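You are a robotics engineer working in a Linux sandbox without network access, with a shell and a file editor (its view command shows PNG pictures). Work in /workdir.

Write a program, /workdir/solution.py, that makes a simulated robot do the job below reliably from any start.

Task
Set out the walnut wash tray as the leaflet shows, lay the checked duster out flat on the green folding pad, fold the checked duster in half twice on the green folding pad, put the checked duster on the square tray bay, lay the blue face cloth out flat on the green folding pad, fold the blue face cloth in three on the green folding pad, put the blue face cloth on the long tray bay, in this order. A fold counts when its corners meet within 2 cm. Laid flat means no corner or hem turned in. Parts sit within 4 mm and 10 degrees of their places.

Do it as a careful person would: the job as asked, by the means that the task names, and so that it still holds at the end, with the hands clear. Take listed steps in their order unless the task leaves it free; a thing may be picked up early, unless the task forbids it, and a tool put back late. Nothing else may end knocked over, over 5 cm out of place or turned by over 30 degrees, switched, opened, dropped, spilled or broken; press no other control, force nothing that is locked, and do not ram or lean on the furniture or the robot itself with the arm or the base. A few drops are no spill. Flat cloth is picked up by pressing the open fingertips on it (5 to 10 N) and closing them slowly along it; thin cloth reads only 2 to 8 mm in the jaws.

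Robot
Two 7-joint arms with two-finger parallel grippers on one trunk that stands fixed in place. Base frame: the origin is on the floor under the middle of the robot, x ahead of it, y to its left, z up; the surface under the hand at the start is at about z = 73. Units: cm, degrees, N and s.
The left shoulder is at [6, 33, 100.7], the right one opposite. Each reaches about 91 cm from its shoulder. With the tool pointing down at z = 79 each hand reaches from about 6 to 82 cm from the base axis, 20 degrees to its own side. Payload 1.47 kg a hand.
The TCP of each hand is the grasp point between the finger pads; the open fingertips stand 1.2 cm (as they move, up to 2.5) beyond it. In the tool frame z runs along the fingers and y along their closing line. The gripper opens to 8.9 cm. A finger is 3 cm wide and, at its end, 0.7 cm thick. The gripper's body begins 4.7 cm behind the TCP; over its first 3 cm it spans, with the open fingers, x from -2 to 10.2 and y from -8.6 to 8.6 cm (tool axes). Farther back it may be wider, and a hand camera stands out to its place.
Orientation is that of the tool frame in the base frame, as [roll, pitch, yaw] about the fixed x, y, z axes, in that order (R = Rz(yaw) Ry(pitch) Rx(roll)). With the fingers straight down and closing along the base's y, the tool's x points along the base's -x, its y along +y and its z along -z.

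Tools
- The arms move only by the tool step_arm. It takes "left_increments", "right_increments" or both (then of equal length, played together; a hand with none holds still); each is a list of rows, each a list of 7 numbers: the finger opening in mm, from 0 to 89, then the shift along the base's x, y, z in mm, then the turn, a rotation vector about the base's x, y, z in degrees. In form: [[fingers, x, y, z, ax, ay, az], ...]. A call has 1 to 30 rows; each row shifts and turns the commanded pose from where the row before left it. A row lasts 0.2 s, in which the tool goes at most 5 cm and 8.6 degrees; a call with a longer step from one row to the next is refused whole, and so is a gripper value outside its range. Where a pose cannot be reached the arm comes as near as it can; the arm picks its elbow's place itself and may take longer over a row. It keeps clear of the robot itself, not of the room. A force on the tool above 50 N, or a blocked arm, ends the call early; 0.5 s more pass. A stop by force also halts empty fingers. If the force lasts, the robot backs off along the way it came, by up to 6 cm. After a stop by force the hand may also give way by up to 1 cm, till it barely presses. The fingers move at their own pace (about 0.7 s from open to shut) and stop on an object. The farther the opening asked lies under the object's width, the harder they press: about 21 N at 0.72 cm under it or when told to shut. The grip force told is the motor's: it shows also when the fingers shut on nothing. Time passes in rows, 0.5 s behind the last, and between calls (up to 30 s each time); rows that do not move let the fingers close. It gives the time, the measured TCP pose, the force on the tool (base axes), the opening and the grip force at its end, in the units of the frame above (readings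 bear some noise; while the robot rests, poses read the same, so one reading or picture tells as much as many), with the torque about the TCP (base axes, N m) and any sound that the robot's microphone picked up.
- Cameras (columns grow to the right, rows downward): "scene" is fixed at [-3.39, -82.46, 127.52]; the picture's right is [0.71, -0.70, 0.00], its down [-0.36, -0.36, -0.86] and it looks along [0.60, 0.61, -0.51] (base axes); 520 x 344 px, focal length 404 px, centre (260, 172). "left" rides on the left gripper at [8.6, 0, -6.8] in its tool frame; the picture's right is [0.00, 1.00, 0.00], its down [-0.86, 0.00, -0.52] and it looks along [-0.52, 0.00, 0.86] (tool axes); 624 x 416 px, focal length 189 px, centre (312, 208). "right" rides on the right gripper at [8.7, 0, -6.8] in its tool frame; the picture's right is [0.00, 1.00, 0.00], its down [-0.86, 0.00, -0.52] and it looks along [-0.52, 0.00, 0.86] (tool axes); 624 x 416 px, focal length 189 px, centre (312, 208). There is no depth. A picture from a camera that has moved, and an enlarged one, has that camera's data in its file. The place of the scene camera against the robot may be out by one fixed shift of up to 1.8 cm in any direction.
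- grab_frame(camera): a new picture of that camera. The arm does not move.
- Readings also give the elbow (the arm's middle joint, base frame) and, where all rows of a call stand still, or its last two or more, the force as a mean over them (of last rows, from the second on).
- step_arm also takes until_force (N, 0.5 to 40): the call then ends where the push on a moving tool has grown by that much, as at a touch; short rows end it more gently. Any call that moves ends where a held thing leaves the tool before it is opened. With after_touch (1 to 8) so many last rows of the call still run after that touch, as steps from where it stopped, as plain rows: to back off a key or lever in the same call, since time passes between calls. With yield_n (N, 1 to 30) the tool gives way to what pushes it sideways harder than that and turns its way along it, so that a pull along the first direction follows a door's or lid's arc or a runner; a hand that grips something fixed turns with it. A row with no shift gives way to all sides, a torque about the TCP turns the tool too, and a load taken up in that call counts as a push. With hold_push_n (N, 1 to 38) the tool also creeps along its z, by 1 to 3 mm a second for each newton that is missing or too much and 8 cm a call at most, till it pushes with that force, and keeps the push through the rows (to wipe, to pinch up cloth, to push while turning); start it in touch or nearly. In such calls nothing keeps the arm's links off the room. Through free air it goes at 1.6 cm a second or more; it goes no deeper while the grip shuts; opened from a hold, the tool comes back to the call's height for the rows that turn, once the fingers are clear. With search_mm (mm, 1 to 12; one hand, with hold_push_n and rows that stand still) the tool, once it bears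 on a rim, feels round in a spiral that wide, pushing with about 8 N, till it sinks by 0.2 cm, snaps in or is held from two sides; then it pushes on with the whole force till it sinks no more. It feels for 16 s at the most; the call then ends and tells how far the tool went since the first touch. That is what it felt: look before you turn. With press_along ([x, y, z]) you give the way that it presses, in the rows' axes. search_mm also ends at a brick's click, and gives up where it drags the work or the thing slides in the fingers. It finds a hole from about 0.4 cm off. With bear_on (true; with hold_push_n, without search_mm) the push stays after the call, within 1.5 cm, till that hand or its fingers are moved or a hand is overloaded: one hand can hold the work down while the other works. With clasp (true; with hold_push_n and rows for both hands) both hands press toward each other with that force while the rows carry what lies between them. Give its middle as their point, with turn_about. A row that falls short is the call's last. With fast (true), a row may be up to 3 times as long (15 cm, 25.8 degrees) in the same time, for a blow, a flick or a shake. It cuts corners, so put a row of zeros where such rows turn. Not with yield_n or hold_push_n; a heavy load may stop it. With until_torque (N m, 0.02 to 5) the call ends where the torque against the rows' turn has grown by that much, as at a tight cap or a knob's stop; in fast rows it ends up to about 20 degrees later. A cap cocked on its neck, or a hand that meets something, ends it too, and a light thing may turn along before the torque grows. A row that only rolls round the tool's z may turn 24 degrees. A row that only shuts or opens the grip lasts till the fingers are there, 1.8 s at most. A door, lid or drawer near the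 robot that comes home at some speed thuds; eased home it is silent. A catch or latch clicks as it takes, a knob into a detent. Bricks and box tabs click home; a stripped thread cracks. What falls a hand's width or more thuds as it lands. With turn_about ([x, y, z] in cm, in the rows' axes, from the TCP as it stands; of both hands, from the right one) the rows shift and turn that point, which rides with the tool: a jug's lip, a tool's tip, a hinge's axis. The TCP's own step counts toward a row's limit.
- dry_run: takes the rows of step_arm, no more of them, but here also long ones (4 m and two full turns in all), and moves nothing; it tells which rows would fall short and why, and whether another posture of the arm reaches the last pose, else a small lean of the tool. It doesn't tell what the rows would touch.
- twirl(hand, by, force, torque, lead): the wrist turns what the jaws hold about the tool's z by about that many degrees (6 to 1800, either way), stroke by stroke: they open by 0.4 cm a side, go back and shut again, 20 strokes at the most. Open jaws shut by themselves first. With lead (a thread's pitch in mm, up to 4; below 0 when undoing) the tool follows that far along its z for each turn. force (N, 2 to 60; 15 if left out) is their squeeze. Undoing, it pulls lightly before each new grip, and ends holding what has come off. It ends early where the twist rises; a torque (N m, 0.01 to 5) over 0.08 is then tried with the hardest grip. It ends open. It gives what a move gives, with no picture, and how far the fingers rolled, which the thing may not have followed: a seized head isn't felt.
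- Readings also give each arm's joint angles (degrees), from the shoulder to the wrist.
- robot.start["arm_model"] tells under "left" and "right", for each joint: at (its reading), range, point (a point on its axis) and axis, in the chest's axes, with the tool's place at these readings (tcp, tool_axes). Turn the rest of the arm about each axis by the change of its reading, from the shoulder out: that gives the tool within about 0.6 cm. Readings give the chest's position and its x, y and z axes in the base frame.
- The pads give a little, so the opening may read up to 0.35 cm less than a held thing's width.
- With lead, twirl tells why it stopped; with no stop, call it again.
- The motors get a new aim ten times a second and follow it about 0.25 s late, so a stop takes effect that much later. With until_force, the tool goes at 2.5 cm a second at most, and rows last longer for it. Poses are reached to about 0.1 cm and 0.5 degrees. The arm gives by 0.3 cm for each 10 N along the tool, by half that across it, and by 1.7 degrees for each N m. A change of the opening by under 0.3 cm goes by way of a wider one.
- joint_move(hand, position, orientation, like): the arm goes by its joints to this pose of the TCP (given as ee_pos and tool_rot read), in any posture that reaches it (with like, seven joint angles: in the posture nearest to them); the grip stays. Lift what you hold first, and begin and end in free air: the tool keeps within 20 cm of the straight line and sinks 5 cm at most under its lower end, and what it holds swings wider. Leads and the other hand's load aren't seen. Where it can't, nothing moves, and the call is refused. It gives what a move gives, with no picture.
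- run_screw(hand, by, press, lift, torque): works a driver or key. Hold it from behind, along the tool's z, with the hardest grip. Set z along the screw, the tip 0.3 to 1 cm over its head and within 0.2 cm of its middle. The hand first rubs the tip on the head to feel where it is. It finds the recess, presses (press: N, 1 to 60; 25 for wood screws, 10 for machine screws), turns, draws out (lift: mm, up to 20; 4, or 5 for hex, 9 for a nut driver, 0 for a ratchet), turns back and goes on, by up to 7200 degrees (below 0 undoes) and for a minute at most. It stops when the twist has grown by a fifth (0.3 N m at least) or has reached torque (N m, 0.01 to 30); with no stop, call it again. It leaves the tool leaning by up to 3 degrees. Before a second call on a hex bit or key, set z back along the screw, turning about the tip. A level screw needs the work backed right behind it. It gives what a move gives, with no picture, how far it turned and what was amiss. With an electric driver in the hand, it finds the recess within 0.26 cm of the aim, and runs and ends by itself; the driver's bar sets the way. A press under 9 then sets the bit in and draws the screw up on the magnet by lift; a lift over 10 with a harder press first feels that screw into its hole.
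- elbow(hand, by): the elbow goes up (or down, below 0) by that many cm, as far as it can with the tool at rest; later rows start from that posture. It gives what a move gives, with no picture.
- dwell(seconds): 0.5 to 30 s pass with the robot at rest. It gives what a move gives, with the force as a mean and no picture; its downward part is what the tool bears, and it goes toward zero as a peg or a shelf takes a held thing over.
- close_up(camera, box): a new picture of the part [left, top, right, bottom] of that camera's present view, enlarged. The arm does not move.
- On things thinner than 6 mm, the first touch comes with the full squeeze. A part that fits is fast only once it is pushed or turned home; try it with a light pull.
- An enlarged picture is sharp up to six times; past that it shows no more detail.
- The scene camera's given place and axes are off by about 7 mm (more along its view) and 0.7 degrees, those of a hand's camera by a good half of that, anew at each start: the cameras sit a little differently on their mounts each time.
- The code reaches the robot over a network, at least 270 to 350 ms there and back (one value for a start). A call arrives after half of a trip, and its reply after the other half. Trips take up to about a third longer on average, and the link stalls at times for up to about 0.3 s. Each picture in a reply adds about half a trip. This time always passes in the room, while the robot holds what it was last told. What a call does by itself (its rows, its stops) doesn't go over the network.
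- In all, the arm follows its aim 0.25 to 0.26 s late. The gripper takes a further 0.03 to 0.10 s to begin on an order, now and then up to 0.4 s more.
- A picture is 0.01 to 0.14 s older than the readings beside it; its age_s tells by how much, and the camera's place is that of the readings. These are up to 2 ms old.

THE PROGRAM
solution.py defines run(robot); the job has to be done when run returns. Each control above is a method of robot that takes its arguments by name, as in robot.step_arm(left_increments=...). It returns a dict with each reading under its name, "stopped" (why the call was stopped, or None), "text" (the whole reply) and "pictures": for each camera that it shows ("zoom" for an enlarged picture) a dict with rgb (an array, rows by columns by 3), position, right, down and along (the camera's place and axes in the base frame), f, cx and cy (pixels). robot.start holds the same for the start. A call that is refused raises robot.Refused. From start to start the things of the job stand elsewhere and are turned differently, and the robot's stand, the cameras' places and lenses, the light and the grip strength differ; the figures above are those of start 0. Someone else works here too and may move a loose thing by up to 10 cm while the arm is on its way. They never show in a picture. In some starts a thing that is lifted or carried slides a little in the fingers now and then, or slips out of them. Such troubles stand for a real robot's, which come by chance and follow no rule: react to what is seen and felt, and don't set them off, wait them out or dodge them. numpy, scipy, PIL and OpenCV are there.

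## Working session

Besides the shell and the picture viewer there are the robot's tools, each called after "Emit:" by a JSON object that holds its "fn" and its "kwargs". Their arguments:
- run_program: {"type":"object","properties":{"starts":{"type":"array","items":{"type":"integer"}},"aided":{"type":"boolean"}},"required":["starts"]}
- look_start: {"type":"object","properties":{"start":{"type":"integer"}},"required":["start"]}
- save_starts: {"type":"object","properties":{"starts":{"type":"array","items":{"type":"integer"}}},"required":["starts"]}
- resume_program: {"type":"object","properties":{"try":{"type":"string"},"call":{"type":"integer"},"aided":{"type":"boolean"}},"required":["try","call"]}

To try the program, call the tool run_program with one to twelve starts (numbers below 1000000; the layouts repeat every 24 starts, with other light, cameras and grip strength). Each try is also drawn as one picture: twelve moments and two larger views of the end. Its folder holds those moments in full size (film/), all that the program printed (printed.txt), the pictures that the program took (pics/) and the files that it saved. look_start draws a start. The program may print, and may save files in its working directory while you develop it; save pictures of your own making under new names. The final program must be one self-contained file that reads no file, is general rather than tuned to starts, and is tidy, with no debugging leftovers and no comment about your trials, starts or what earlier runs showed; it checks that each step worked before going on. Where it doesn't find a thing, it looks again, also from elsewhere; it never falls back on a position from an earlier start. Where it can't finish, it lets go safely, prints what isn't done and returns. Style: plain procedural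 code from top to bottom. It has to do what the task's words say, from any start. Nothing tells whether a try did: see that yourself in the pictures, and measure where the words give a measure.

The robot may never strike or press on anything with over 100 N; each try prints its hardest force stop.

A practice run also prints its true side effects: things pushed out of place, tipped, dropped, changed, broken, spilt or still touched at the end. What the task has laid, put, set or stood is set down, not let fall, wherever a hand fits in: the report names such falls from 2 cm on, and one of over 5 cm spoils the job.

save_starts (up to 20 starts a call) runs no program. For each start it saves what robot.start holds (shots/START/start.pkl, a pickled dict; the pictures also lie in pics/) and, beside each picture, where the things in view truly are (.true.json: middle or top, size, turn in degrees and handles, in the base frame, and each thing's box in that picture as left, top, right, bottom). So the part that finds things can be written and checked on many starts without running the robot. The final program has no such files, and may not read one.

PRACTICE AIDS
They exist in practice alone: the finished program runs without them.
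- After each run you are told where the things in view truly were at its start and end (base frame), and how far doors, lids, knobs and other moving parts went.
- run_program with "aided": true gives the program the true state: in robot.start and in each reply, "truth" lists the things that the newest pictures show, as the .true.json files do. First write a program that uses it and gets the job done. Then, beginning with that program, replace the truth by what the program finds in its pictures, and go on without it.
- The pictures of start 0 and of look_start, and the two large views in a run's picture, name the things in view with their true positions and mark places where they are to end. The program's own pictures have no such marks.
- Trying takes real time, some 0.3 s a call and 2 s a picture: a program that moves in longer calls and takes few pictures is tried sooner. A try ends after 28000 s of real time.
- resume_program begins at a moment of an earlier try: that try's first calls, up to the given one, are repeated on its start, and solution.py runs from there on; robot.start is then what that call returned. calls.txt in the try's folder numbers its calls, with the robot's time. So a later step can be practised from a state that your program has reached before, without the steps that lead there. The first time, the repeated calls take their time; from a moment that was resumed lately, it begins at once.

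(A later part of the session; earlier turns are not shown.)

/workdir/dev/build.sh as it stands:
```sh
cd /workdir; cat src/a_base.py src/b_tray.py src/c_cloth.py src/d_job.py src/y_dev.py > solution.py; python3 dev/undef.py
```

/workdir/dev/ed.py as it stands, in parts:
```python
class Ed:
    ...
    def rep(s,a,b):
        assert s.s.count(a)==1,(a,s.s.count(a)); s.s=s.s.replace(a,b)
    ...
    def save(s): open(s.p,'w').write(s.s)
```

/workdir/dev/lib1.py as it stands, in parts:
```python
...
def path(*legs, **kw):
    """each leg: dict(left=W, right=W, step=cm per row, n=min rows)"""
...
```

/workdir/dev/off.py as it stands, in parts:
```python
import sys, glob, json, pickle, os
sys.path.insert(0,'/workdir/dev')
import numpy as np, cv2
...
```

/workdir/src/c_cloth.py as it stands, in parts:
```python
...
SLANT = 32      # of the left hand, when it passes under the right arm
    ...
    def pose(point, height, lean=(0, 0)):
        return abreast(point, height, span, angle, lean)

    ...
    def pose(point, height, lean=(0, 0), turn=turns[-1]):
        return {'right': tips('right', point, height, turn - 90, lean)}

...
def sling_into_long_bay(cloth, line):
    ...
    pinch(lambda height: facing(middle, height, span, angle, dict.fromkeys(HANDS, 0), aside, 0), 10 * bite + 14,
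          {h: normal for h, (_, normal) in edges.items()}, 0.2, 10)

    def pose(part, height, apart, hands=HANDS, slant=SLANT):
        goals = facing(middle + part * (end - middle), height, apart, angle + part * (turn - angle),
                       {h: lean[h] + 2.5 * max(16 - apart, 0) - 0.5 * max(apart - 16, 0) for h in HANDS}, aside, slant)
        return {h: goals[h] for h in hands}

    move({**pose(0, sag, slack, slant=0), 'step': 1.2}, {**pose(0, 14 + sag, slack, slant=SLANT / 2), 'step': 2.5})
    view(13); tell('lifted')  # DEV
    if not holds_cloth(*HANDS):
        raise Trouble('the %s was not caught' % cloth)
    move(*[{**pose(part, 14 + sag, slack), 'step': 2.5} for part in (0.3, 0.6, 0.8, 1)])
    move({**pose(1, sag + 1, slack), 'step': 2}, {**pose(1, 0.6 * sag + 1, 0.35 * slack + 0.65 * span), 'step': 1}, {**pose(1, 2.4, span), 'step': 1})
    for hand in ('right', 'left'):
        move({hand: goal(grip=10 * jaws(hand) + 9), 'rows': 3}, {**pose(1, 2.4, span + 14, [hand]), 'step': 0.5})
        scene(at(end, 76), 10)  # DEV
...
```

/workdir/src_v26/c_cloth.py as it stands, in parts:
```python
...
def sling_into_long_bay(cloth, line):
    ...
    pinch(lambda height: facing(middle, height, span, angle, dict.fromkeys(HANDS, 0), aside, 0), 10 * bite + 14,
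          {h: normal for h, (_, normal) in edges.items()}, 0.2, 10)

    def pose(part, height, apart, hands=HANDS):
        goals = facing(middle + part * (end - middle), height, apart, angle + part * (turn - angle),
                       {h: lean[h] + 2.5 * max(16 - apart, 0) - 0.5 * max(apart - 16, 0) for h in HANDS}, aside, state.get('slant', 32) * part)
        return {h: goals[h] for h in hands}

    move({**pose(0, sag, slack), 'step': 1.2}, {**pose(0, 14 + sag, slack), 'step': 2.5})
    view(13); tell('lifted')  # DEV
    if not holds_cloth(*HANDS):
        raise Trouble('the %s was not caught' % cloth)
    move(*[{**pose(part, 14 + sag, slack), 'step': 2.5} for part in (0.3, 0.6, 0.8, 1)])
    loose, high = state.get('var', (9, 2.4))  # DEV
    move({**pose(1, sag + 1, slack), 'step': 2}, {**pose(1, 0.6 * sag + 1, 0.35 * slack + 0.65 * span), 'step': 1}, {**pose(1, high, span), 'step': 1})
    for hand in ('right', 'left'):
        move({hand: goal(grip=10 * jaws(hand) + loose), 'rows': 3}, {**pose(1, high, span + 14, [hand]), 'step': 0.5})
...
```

```bash
cd /workdir && cat > /tmp/e.py <<'EOF'
import sys; sys.path.insert(0,'/workdir/dev')
from ed import Ed
e=Ed('c_cloth.py')
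e.rep("pose(0, 14 + sag, slack, slant=SLANT / 2)","pose(0, 14 + sag, slack)")
e.save()
EOF
python3 /tmp/e.py && sh dev/build.sh && python3 dev/mock.py 2>&1 | cut -c1-220 | grep -E 'sling|anyhow|Trace|Error' ; df -h /workdir | tail -1; cat src/b_tray.py
```

```text
undefined set()
unused ['peek'] dups []
   slingS lfar=63.6 llean=59
   slingS llean=59 lfar=63.3
   slingS llean=58 lfar=63.3
   slingS llean=61
/dev/vda        252G  2.4G   79G   3% /


# ---------------------------------------------------------------- the tray and its parts

# rim: height of the outline that is seen from above; hold: height of the fingertips when it is set in;
# place: in the tray's frame, as the leaflet shows it; floor: the level it stands on there.
Part = namedtuple('Part', 'length width height rim hold place floor red blue')
DISH, SOAP = 'white soap dish', 'lilac guest soap'
PARTS = {
    DISH: Part(9.0, 5.6, 2.4, 2.2, 1.4, (11.97, 10.36), 73.6, (-0.04, 0.1), (-0.125, 0.02)),
    SOAP: Part(7.0, 4.0, 2.4, 1.9, 1.35, (11.97, 10.36), 74.8, (0.06, 0.24), (0.07, 0.3)),
    'teal tooth mug': Part(5.5, 5.5, 8.5, 8.5, 4.6, (12.04, 0.48), 73.6, (-4, -0.3), (-0.06, 0.2)),
    'pink lotion bottle': Part(3.0, 3.0, 7.2, 5.3, 2.6, (5.77, 0.05), 73.6, (0.14, 1.0), (-0.11, 0.1)),
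    'orange shower gel bottle': Part(3.0, 3.0, 7.2, 5.3, 2.6, (5.77, 6.23), 73.6, (0.3, 0.9), (-4, -0.7)),
    'green shampoo bottle': Part(3.0, 3.0, 7.2, 5.3, 2.6, (5.77, 12.39), 73.6, (-1.2, -0.25), (-1.4, -0.33)),
}
TRAY_TOP = 74.8
TRAY_HALF = 15.8
RECESS_DEPTH = 1.2
SQUARE_BAY, LONG_BAY = (-14.9, 2.5, -2.4, 14.98), (-14.9, 14.9, -14.96, -3.18)
RECESSES = (SQUARE_BAY, LONG_BAY, (9.12, 14.92, 5.78, 14.98), (9.12, 14.92, -2.38, 3.38),
            (4.22, 7.42, 10.84, 14.04), (4.22, 7.42, 4.68, 7.88), (4.22, 7.42, -1.5, 1.7))
LOOK_Z = 96.0
PECKS = [(0, 0), (0, 0)] + [((0.08 + k / 70) * math.cos(2.4 * k), (0.08 + k / 70) * math.sin(2.4 * k)) for k in range(12)]


def placed(pose, points):
    """Points given in the frame of a pose (x, y, turn), in the base frame."""
    ahead = direction(pose[2])
    return pose[:2] + np.asarray(points, float) @ np.array([ahead, left_of(ahead)])


def rectangle(near, far, right, left, spacing):
    """Points along the sides of a rectangle, and their outward normals."""
    ends, points, normals = np.array([[near, right], [far, right], [far, left], [near, left]]), [], []
    for first, last in zip(ends, np.roll(ends, -1, 0)):
        count = math.ceil(norm(last - first) / spacing)
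        points += [first + (last - first) * (i + 0.5) / count for i in range(count)]
        normals += [-left_of(unit(last - first))] * count
    return np.array(points), np.array(normals)


def use(hand):
    """Sends the other hand out of the way."""
    other = OTHER[hand]
    if norm(place(other) - park(other)[0]) > 5:
        move({other: goal(at(place(other), max(place(other)[2], 92)))}, {other: park(other)})


def look_down(hand, point, z=LOOK_Z, yaw=180):
    use(hand)
    move({hand: goal(at(place(hand), max(place(hand)[2], 87)))}, {hand: viewpoint(at(point, z), 0, yaw, 15)})
    return close_up(hand, at(point, TABLE_Z), 0.58 * (z - TABLE_Z))


def walnut(red, blue):
    return (red > 0.2) & (red < 0.7) & (blue < -0.24) & (blue > -0.8)


def fit_tray(pic, tray):
    """The tray's pose from the steps down into its recesses, starting from a pose that is nearly right."""
    points, normals = (np.concatenate(both) for both in zip(*(rectangle(*box, 0.5) for box in RECESSES)))
    red, blue, green = hues(pic, 0.5)
    for reach in (0.7, 0.35, 0.3):
        steps = np.arange(-reach, reach, 0.02)
        lines = placed(tray, points[:, None] + normals[:, None] * steps[:, None])
        lines = np.dstack([lines, np.full(lines.shape[:2], TRAY_TOP)])
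        rise = gaussian_filter1d(sample(pic, green, lines), 2, axis=1, order=1)
        seen = walnut(sample(pic, red, lines), sample(pic, blue, lines)).mean(1) > 0.8
        seen &= np.nan_to_num(rise.max(1)) > 0.7
        if seen.sum() < 60:
            return None
        edges = lines[seen, rise[seen].argmax(1), :2]
        result = least_squares(lambda pose: ((edges - placed(pose, points[seen]))
                                             * (placed(pose, normals[seen]) - pose[:2])).sum(1) / 0.03, tray, loss='cauchy')
        tray = result.x
    log('tray', tray, int(seen.sum()), float(np.median(abs(result.fun))))  # DEV
    return tray if np.median(abs(result.fun)) < 2 else None


def find_tray():
    """Notes the tray's pose. Where cloth breaks up its outline, the fit starts from the pose last seen."""
    for shift in ((0, -36), (0, -48), (-8, -28), (10, -36)):
        pic = look_down('right', state['pad'][:2] + shift, 110)
        boxes = [cv2.minAreaRect(on_plane(pic, border(patch), TRAY_TOP).astype(np.float32)) for patch in patches(walnut(*hues(pic, 1.5)[:2]), 3000)]
        guesses = [np.array([*middle, nearest_turn(turn, 0, 90)]) for middle, _, turn in boxes]
        for guess in guesses + ([state['tray']] if 'tray' in state else []):
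            tray = fit_tray(pic, guess)
            if tray is not None:
                closer = fit_tray(look_down('right', placed(tray, (9, 7))), tray)
                state['tray'] = tray if closer is None else closer
                return
    raise Trouble('the tray was not found')


def white(red, blue, green):
    return (red > -0.04) & (red < 0.1) & (blue > -0.125) & (blue < 0.08) & (green > 110)


def find_leaflet():
    """Notes the two ends of the line on which the leaflet stands."""
    pad = state['pad'][:2]
    for shift in ((18, -4), (10, -4), (18, -16)):
        look_down('right', pad + shift, 112)
        pic = picture('right')
        beyond = on_plane(pic, all_pixels(pic), TABLE_Z)[..., 0] > pad[0] + 22
        for patch in patches(white(*hues(pic)) & beyond, 1500)[:1]:
            line = on_plane(pic, border(patch), TABLE_Z)
            strips = np.round(line[:, 1])
            foot = np.array([[line[strips == y, 0].min(), y] for y in np.unique(strips)])
            foot = foot[abs(foot[:, 0] - np.percentile(foot[:, 0], 30)) < 2]
            slope = least_squares(lambda k: foot[:, 0] - k[0] * foot[:, 1] - k[1], [0, np.median(foot[:, 0])], loss='cauchy', f_scale=0.2)
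            ends = foot[abs(slope.fun) < 0.5, 1][[0, -1]] + [-0.5, 0.5]
            log('leaflet', np.c_[np.polyval(slope.x, ends), ends] - pad)  # DEV
            if ends[1] - ends[0] > 30:
                state['leaflet'] = np.c_[np.polyval(slope.x, ends), ends]
                return
    raise Trouble('the leaflet was not found')


def level_under(name, point):
    """The level on which the part would stand there."""
    if max(abs(point - state['tray'][:2])) < TRAY_HALF:
        return PARTS[name].floor
    return PAD_Z if max(abs(point - state['pad'][:2])) < PAD_HALF else TABLE_Z


def on_leaflet(point):
    right, left = state['leaflet']
    return cross(point - right, unit(left - right)) > 0 and right[1] + 4 < point[1] < left[1]


def part_mask(colours, name):
    part, (red, blue, green) = PARTS[name], colours
    mask = (red > part.red[0]) & (red < part.red[1]) & (blue > part.blue[0]) & (blue < part.blue[1])
    return cv2.medianBlur((mask & (green > (125 if name == DISH else 20))).astype(np.uint8), 3)


def spot(pic, colours, name, tolerance):
    """The pose (x, y, turn) of the standing part in the picture, and its outline's size; or None."""
    part, mask, nadir, best = PARTS[name], part_mask(colours, name), pic['position'][:2], None
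    size, bottle = np.array([part.length, part.width]), 'bottle' in name
    for patch in patches(cv2.morphologyEx(mask, cv2.MORPH_CLOSE, np.ones((5, 5), np.uint8)), 40)[:12]:
        pixels = border(patch)
        if (pixels < 2).any() or (pixels > np.array(mask.shape[::-1]) - 2).any():
            continue
        level = level_under(name, on_plane(pic, pixels.mean(0), PAD_Z + part.rim))
        line = on_plane(pic, pixels, level + part.rim)
        _, sides, turn = cv2.minAreaRect(line.astype(np.float32))
        turn = heading(line.mean(0) - nadir) if part.length == part.width else turn + 90 * (sides[1] > sides[0])
        frame, depth = np.array([direction(turn), left_of(direction(turn))]), pic['position'][2] - level
        low, high = ((line - nadir) @ frame.T).min(0), ((line - nadir) @ frame.T).max(0)
        if bottle:    # the cap hides the far side of the shoulder
            high[0] += 1.2 * np.clip((low[0] + high[0]) / 2 / (depth - part.rim) - 0.08, 0, 1)
        middle = np.where(low > 0, high - size / 2, np.where(high < 0, low + size / 2, (low + high) / 2))
        flank = np.maximum(abs(middle) - size / 2, 0) * part.rim / depth
        misfit = (np.maximum(size - (high - low), high - low - size - flank) / size).max()
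        pose = np.r_[nadir + middle @ frame, turn]
        cap = np.array([at(pose[:2] + 0.4 * direction(angle), level + part.height) for angle in range(0, 360, 45)])
        if bottle:
            whole = white(*(sample(pic, image, cap) for image in colours)).mean() > 0.45
        else:
            whole = patch.sum() > 0.6 * cv2.contourArea(cv2.convexHull(pixels.astype(np.float32)))
        if misfit < tolerance and whole and not on_leaflet(pose[:2]) and (best is None or misfit < best[0]):
            best = misfit, pose, high - low
    return best and best[1:]


def spot_lying(pic, name):
    """The middle of a bottle's body that lies on its side, and the direction of its cap; or None."""
    colours = hues(pic)
    mask = part_mask(colours, name) > 0
    points = on_plane(pic, all_pixels(pic), PAD_Z + 1.5)
    for patch in patches(mask, 25)[:12]:
        body = points[mask & (np.linalg.norm(points - points[patch].mean(0), axis=2) < 6)]
        middle, sides, turn = cv2.minAreaRect(body.astype(np.float32))
        way = direction(turn + 90 * (sides[1] > sides[0]))
        if not (4.6 < max(sides) < 6.8 and 2.2 < min(sides) < 3.8) or on_leaflet(np.array(middle)):
            continue
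        ends = [[at(middle + sign * way * (max(sides) / 2 + beyond), PAD_Z + 2) for beyond in np.arange(0.3, 1.2, 0.1)]
                for sign in (1, -1)]
        first, second = white(*(sample(pic, image, ends) for image in colours)).mean(1)
        log('lying?', np.array(middle), np.array(sides), way, float(first), float(second), 'true', truth(name))  # DEV
        if abs(first - second) > 0.3:
            return np.array(middle), way * np.sign(first - second)
    return None


def survey(hand, point, z=LOOK_Z):
    """Looks down from over the point and notes where things stand. Returns the picture and the parts in it."""
    pic, seen = look_down(hand, point, z), []
    colours = hues(pic)
    for name in state['loose']:
        found = spot(pic, colours, name, 0.3)
        if found:
            state['parts'][name] = found[0]
            seen.append(name)
    return pic, seen


def nearer_hand(point):
    return 'right' if on_pad(point) or point[1] < 0 else 'left'


def measure(name):
    """Measures the standing part from straight above where it was last seen. Returns a picture and its pose, or None."""
    for _ in range(3):
        point = state['parts'][name][:2]
        hand = nearer_hand(point)
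        pic, seen = survey(hand, point)
        if name in seen and norm(state['parts'][name][:2] - point) > 1.2:
            continue
        near = close_up(hand, at(point, PAD_Z + PARTS[name].rim), PARTS[name].length / 2 + 3)
        found = spot(near, hues(near, 1.2), name, 0.14)
        if found:
            state['parts'][name] = found[0]
            log('part', name.split()[0], found[0], found[1], 'true', truth(name))  # DEV
            return pic, found[0]
        break
    return None


def find_part(name):
    """If the part is not where it was, it is looked for all over the table. A bottle that has fallen over is stood up."""
    pad = state['pad'][:2]
    found = name in state['parts'] and measure(name)
    for shift in ((0, -10), (21, -23), (21, 13), (4, -36), (16, -46), (10, 32), (-8, 8)):
        if found:
            break
        pic, seen = survey(nearer_hand(pad + shift), pad + shift, 108)
        found = name in seen and measure(name)
        lying = not found and 'bottle' in name and spot_lying(pic, name)
        lying = lying and spot_lying(look_down(nearer_hand(lying[0]), lying[0]), name)
        if lying:
            stand_up(name, *lying)
            found = measure(name)
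    if not found:
        raise Trouble('the %s was not found' % name)
    return found


def obstacles(*left_out):
    """Points on the leaflet, the tray's edge, the heaps of cloth and the parts."""
    points = [at(foot + [0.48 * rise, 0], TABLE_Z + rise) for rise in range(0, 28, 2) for foot in np.linspace(*state['leaflet'], 24)]
    if 'tray' not in left_out:
        points += [at(p, TRAY_TOP) for p in placed(state['tray'], rectangle(*[-TRAY_HALF, TRAY_HALF] * 2, 1)[0])]
    for name, pose in state['parts'].items():
        part = PARTS[name]
        ring = [part.width / 2 * direction(angle) for angle in range(0, 360, 20)] if part.length == part.width \
            else rectangle(-part.length / 2, part.length / 2, -part.width / 2, part.width / 2, 0.7)[0]
        if name not in left_out:
            points += [at(p, level_under(name, pose[:2]) + z) for p in placed(pose, ring) for z in np.arange(part.height, 0, -1.5)]
    return np.vstack([points, *state['heaps']])


def finger_reach(opening):
    """How far the fingertips stand beyond the TCP at this opening (cm)."""
    return TIP - 1.3 * (opening / 8.9) ** 3.5


def clearance(point, attitude, opening, points):
    """The least distance of the points from fingers, knuckles, body and camera."""
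    local = (points - point) @ tool_axes(attitude)
    local[:, 1] = abs(local[:, 1])
    half, tip = opening / 2, finger_reach(opening)
    boxes = np.array([[-1.5, 0, tip - 1.1, 1.5, half + 0.75, tip], [-1.5, 0, tip - 5, 1.5, half + 1.7, tip - 1.1],
                      [-1.5, 0, -9, 1.5, half + 3.4, tip - 5], [-0.8, 0, -9, 0.8, 5.3 + 0.8 * half, tip - 6.2],
                      [-3.3, 0, -20, 3.3, 5.3, -4.7], [6.8, 0, -11, 11, 2.5, -6.6], [-6, 0, -12.5, 0, 2, -8.3]])
    outside = np.maximum(boxes[:, None, :3] - local, local - boxes[:, None, 3:])
    return (np.linalg.norm(outside.clip(0), axis=2) + outside.max(2).clip(max=0)).min()


def plan_fetch(name, pose):
    """The room, hand, TCP, attitude, width and opening of the grip with most room and least lean."""
    part, level, options = PARTS[name], level_under(name, pose[:2]), []
    points = obstacles(name, *(['tray', DISH] if level > PAD_Z else []))
    points = points[np.linalg.norm(points[:, :2] - pose[:2], axis=1) < 22]
    if part.length == part.width:
        grips, rolls = [(yaw, part.width) for yaw in range(-30, 390, 15)], [0]
    else:
        sides = (part.width, part.length)
        grips = [(pose[2] % 180 + 90 * k, sides[k % 2]) for k in range(-3, 5) if sides[k % 2] < 8]
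        rolls = range(-12, 13, 4)
    for hand, (yaw, width), pitch, roll in itertools.product(HANDS, grips, range(-40, 41, 5), rolls):
        attitude = np.r_[yaw, pitch * direction(yaw) + roll * left_of(direction(yaw))]
        frame, opening = tool_axes(attitude), min(width + 1.8, 8.7)
        low = max(part.hold - 1.2, 0.35) if level <= PAD_Z else part.hold
        point = at(pose, level + low + 1.5 * abs(frame[2, 0]) + (opening / 2 + 0.3) * abs(frame[2, 1]) - finger_reach(width) * frame[2, 2])
        point[:2] -= 1.2 * frame[:2, 2]
        if in_range(hand, point, yaw) and in_reach(hand, point + 3 * UP, attitude) and in_reach(hand, point, attitude):
            cost = 0.015 * abs(pitch) + 0.06 * abs(roll) + 0.001 * abs(yaw - 180) + 0.3 * (width > 6) + 0.15 * (hand != nearer_hand(pose[:2]))
            options.append((cost, hand, point, attitude, width, opening))
    best = None
    for cost, hand, point, attitude, width, opening in sorted(options, key=lambda option: option[0]):
        if best and cost > best[0]:
            break
        room = min(clearance(point - back * tool_axes(attitude)[:, 2], attitude, opening, points) for back in (0, 3, 6))
        if not best or cost + 2 * max(1.2 - room, 0) < best[0]:
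            best = cost + 2 * max(1.2 - room, 0), room, hand, point, attitude, width, opening
    if not best:
        raise Trouble('the %s is out of reach' % name)
    log('fetch', name.split()[0], *best[2:], 'room', float(best[1]))  # DEV
    return best[1:]


def take(hand, name, point, attitude, width, opening):
    """Goes down along the fingers, feeling for anything in the way, and shuts them on the part."""
    fingers = tool_axes(attitude)[:, 2]
    above = point + fingers * (87 - point[2]) / fingers[2]
    use(hand)
    move({hand: goal(at(place(hand), max(place(hand)[2], 87)))}, {hand: goal(above, attitude[0], attitude[1:], 10 * opening)})
    if move({hand: goal(point), 'step': 0.5}, until_force=6):
        raise Trouble('something is in the way of the fingers')
    move({hand: goal(point, grip=10 * width - 3), 'rows': 3, 'ease': True}, {hand: goal(grip=0), 'rows': 2})
    log('took', jaws(hand), place(hand) - point)  # DEV
    if abs(jaws(hand) - width + 0.1) > 0.5:
        raise Trouble('the %s is not in the jaws' % name)
    pose, closing = state['parts'][name], unit(at(axes(hand)[:, 1], 0))
    offset = place(hand) - at(pose, level_under(name, pose[:2]))
    state['held'] = hand, name, offset - ((place(hand) - point) @ closing) * closing, attitude


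def carry(end, level, turn):
    """Carries the held part, feeling for anything in its way, to over the end, and turns it.
    Returns the TCP's offset from the part's foot."""
    hand, name, offset, attitude = state['held']
    part, start, points = PARTS[name], (place(hand) - offset)[:2], obstacles(name, 'tray')
    turned = np.r_[attitude[0] + turn, placed(np.r_[0, 0, turn], attitude[1:])]
    after = at(placed(np.r_[0, 0, turn], offset[:2]), offset[2])
    radius = part.width / 2 if part.length == part.width else math.hypot(part.length, part.width) / 2

    def is_free(via, z):
        for share in np.linspace(0.1, 1, 8):
            for foot, lag, pose in ((start + (via - start) * share, offset, attitude),
                                    (via + (end - via) * share, offset + (after - offset) * share, attitude + (turned - attitude) * share)):
                if (clearance(at(foot, z) + lag, pose, jaws(hand), points) < 0.7
                        or (np.linalg.norm(points[points[:, 2] > z - 1.2, :2] - foot, axis=1) < radius + 1).any()):
                    return False
        return True

    vias = [start + 8 * direction(heading(end - start) + angle) for angle in (0, 30, -30, 60, -60, 90, -90)]
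    via, z = next(((via, z) for z in (max(76.4, level + 1.6), 77.8, 80, 82.2) for via in vias if is_free(via, z)), (start, 84))
    log('carry', z, via - start)  # DEV
    width = jaws(hand)
    move({hand: goal(at(start, z) + offset), 'step': 1.5})
    for share in (0, 0.34, 0.67, 1):
        lag, pose = offset + (after - offset) * share, attitude + (turned - attitude) * share
        touched = move({hand: goal(at(via + (end - via) * share, z) + lag, pose[0], pose[1:]), 'step': 1}, until_force=4)
        state['held'] = hand, name, lag, pose
        if touched or jaws(hand) < width - 0.4:
            raise Trouble('the %s has slid down in the jaws, or met something' % name)
    return after


def release():
    """Opens the jaws a little and draws them off the part."""
    hand = state.pop('held')[0]
    fingers = axes(hand)[:, 2]
    move({hand: goal(grip=min(10 * jaws(hand) + 13, 89)), 'rows': 3},
         {hand: goal(place(hand) - 3 * fingers), 'step': 1.5}, {hand: goal(at(place(hand) - 5 * fingers, 88))})


def free_place(name, ahead=2):
    points, liked = obstacles(name)[:, :2], state['pad'][:2] + [ahead, -3]
    spots = [liked + [x, y] for x in range(-9, 10, 3) for y in range(-6, 10, 3)]
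    return min(spots, key=lambda p: norm(p - liked) - 10 * min(np.linalg.norm(points - p, axis=1).min(), 10))


def set_down():
    """Lowers the held part until it stands, and lets go."""
    hand, name, offset, _ = state['held']
    foot = (place(hand) - offset)[:2]
    move({hand: goal(at(foot, PAD_Z - 1.3) + offset), 'step': 0.3}, until_force=3)
    log('stood', place(hand) - at(foot, PAD_Z) - offset, jaws(hand))  # DEV
    state['parts'][name] = np.r_[foot, state['parts'][name][2]]
    release()


def stand_up(name, middle, way):
    """Takes a lying bottle with the fingers slanting towards its foot, and turns it upright over the pad."""
    state['parts'][name] = np.r_[middle, 0]
    level, points, grips = level_under(name, middle), obstacles(name, 'tray'), []
    for hand in HANDS:
        attitude = np.r_[nearest_turn(heading(way) + 180, bearing(hand, middle) + 180, 360), -25 * way]
        point = at(middle + 0.5 * way, level + 1.0) - TIP * tool_axes(attitude)[:, 2]
        if in_range(hand, point, attitude[0]):
            grips.append((in_reach(hand, point, attitude), hand == nearer_hand(middle), hand, point, attitude))
    hand, point, attitude = max(grips)[2:]
    if clearance(point, attitude, 4.8, points) < 0:
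        raise Trouble('the %s lies where the fingers have no room' % name)
    take(hand, name, point, attitude, 3.0, 4.8)
    end = free_place(name, 8)
    attitude = np.r_[180, 65 * AHEAD]
    offset = at(0.5 * AHEAD, 3.2) - TIP * tool_axes(attitude)[:, 2]
    move({hand: goal(at(point, 85 if level > PAD_Z else 80)), 'step': 2}, {hand: goal(at(end, place(hand)[2] + 6)), 'step': 2},
         {hand: goal(at(end, PAD_Z + 5) + offset, 180, (0, 0))}, {hand: goal(lean=attitude[1:])})
    state['held'] = hand, name, offset, attitude
    set_down()


def label_heading(name, middle):
    """The direction in which the label of a bottle on the pad faces, from views all round it."""
    part, angles = PARTS[name], np.arange(0, 360, 2)
    outward = np.array([direction(angle) for angle in angles])
    skin = np.array([[at(middle + 1.5 * way, PAD_Z + z) for z in np.arange(1.7, 3.5, 0.2)] for way in outward])
    facing, paper = [], []
    for yaw in (300, 180, 60):
        move({'right': goal(at(middle - 9 * direction(yaw), 84), yaw, (0, 0), 89)})
        pic = close_up('right', at(middle, PAD_Z + 3), 4)
        red, blue, _ = hues(pic)
        facing.append(outward @ unit(pic['position'][:2] - middle))
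        paper.append((np.hypot(sample(pic, red, skin) - 0.05, sample(pic, blue, skin) + 0.08) < 0.17).mean(1))
    paper = np.array(paper)[np.argmax(facing, 0), np.arange(len(angles))]
    log('paper', ''.join(str(int(9 * p)) for p in paper[::2]))  # DEV
    window = np.abs(nearest_turn(angles[:, None] - angles, 0, 360)) < 70
    near = window[np.argmax(window @ paper)] & (paper > 0.5)
    if near.sum() < 20:
        raise Trouble('the label of the %s is not seen' % name)
    return heading(outward[near].sum(0))


def peck(point, rim):
    """Lifts the held part off what it rests on, and lowers it at the point. Returns the height at which it stops."""
    move({'right': goal(at(aim('right'), max(place('right')[2], rim + 0.3)))}, {'right': goal(at(point, rim + 0.45))})
    move({'right': goal(at(point, rim - 0.5)), 'step': 0.12}, {'right': goal(at(point, rim - 1.5)), 'step': 0.2}, until_force=3)
    return place('right')[2]


def lower_into(name, seat):
    """The held part first feels the recess's rim, since it may have slid in the jaws.
    Then it is lowered into the recess; while it lands on the rim, it is tried a little aside."""
    move({'right': goal(seat + 0.8 * UP - at(AHEAD, 0)), 'step': 0.25}, until_force=3)
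    rim = max(place('right')[2], seat[2] + RECESS_DEPTH - 0.1)
    log('rim', place('right') - seat)  # DEV
    for shift in PECKS:
        rim = max(rim, peck(seat[:2] + shift, rim))
        log('peck', place('right') - seat)  # DEV
        if place('right')[2] < rim - 0.5:
            break
    else:
        move({'right': goal(), 'rows': 3}, hold_push_n=8, search_mm=5)
        log('search', place('right') - seat)  # DEV
    if place('right')[2] > rim - 0.5:
        raise Trouble('the %s did not go in' % name)
    if place('right')[2] > rim - RECESS_DEPTH + 0.25:
        move({'right': goal(at(aim('right'), rim - RECESS_DEPTH)), 'step': 0.15}, until_force=8)
        log('home', place('right') - seat)  # DEV


def set_in(name, pose):
    """Takes the part from the pad with upright fingers, and sets it into its place in the tray."""
    part, tray = PARTS[name], state['tray']
    end = placed(tray, part.place)
    if name == SOAP:
        end = state['parts'][DISH][:2]
    if part.length > part.width:
        grips = [(nearest_turn(pose[2], yaw, 180), tray[2] + put) for yaw in (90, 270) for put in (90, 270)]
    else:
        turn = tray[2] + 180 - label_heading(name, pose[:2]) if 'bottle' in name else 0
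        grips = [(nearest_turn(put - turn, 215, 360), put) for put in range(30, 340, 10)]
        log('label', float(tray[2] + 180 - turn))  # DEV
    points, lift = obstacles(name, 'tray', DISH), part.hold + finger_reach(part.width)

    def cost(grip):
        room = min(clearance(at(pose, PAD_Z + lift), [grip[0], 0, 0], part.width + 1.8, points),
                   clearance(at(end, part.floor + lift), [grip[1], 0, 0], part.width + 1.3, points))
        return abs(grip[1] - grip[0]) + abs(grip[1] - 180) - 400 * min(room, 1.2)

    yaw, put = min((grip for grip in grips if in_range('right', pose, grip[0]) and in_range('right', end, grip[1])), key=cost)
    take('right', name, at(pose, PAD_Z + lift), np.array([yaw, 0, 0]), part.width, part.width + 1.8)
    seat = at(end, part.floor) + carry(end - AHEAD, part.floor + RECESS_DEPTH, put - yaw)
    lower_into(name, seat)
    state['parts'][name] = np.r_[end, tray[2] + 90]
    release()


def sits(name, pic, pose):
    """Whether the part is down in its place."""
    part, tray = PARTS[name], fit_tray(pic, state['tray'])
    if tray is None or norm(placed(tray, part.place) - placed(state['tray'], part.place)) > 0.15:
        find_tray()
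        tray = state['tray']
    state['tray'] = tray
    turn = abs(nearest_turn(pose[2] - tray[2] - 90, 0, 180)) * (part.length > part.width)
    log('sits?', pose[:2] - placed(tray, part.place), float(turn))  # DEV
    return norm(pose[:2] - placed(tray, part.place)) < 0.3 and turn < 6


def free_the_hands():
    """After a mishap: sets what is still held down on the pad, and lifts the hands clear."""
    try:
        if 'held' in state and jaws(state['held'][0]) > 1:
            hand, name, offset, _ = state['held']
            if not on_pad(place(hand) - offset):
                z = place(hand)[2] + 4
                move({hand: goal(at(place(hand), z)), 'step': 1.5}, {hand: goal(at(free_place(name) + offset[:2], z)), 'step': 2})
            set_down()
    except Trouble:
        pass
    if 'held' in state:
        hand, name, offset, _ = state.pop('held')
        state['parts'][name] = np.r_[(place(hand) - offset)[:2], 0]
    for hand in HANDS:
        if place(hand)[2] < 86:
            move({hand: goal(grip=min(10 * jaws(hand) + 13, 89)), 'rows': 3}, {hand: goal(at(place(hand), 88)), 'step': 2})


def on_pad(point):
    return max(abs(point[:2] - state['pad'][:2])) < PAD_HALF - 4


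def fetch(name, pose):
    """Brings the part to the pad; or first its neighbour, if that leaves the fingers no room."""
    room, hand, *grip = plan_fetch(name, pose)
    gaps = {other: norm(state['parts'][other][:2] - pose[:2]) for other in state['loose']
            if other != name and other in state['parts'] and not on_pad(state['parts'][other])}
    if room < 0.3 and gaps and min(gaps.values()) < 10:
        name = min(gaps, key=gaps.get)
        room, hand, *grip = plan_fetch(name, find_part(name)[1])
    take(hand, name, *grip)
    carry(free_place(name), PAD_Z, 0)
    set_down()


def set_out_parts():
    """Each loose part is fetched to the pad, where it can be measured and taken exactly, and from there goes into the tray.
    The bottles share the leaflet's last step, so one that cannot be fetched waits till the others are out of its way."""
    tries = Counter()
    while state['loose']:
        name = state['loose'][0]
        tries[name] += 1
        if tries[name] > 14:
            raise Trouble('the %s is not in its place' % name)
        try:
            pic, pose = find_part(name)
            if level_under(name, pose[:2]) > PAD_Z and sits(name, pic, pose):
                state['loose'].remove(name)
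            elif on_pad(pose):
                set_in(name, pose)
            else:
                fetch(name, pose)
        except MISHAPS as trouble:
            log('TROUBLE', trouble)  # DEV
            free_the_hands()
            if 'bottle' in name and not (name in state['parts'] and on_pad(state['parts'][name])):
                state['loose'].append(state['loose'].pop(0))


def set_out_tray():
    state.update(parts={}, heaps=[], loose=list(PARTS))
    find_tray()
    find_leaflet()
    pad = state['pad'][:2]
    survey('right', pad + [21, -23], 108)
    survey('left', pad + [21, 13], 108)
    pic = picture('left')
    for cloth in CLOTH_SIZE:
        mask = cloth_mask(pic, cloth)
        if mask is not None:
            state['heaps'].append([at(p, 75) for p in on_plane(pic, all_pixels(pic)[::4, ::4][mask[::4, ::4]], 75)])
    log('survey', [(k.split()[0], (v[:2] - truth(k)[:2]).round(1).tolist()) for k, v in state['parts'].items()])  # DEV
    set_out_parts()
```

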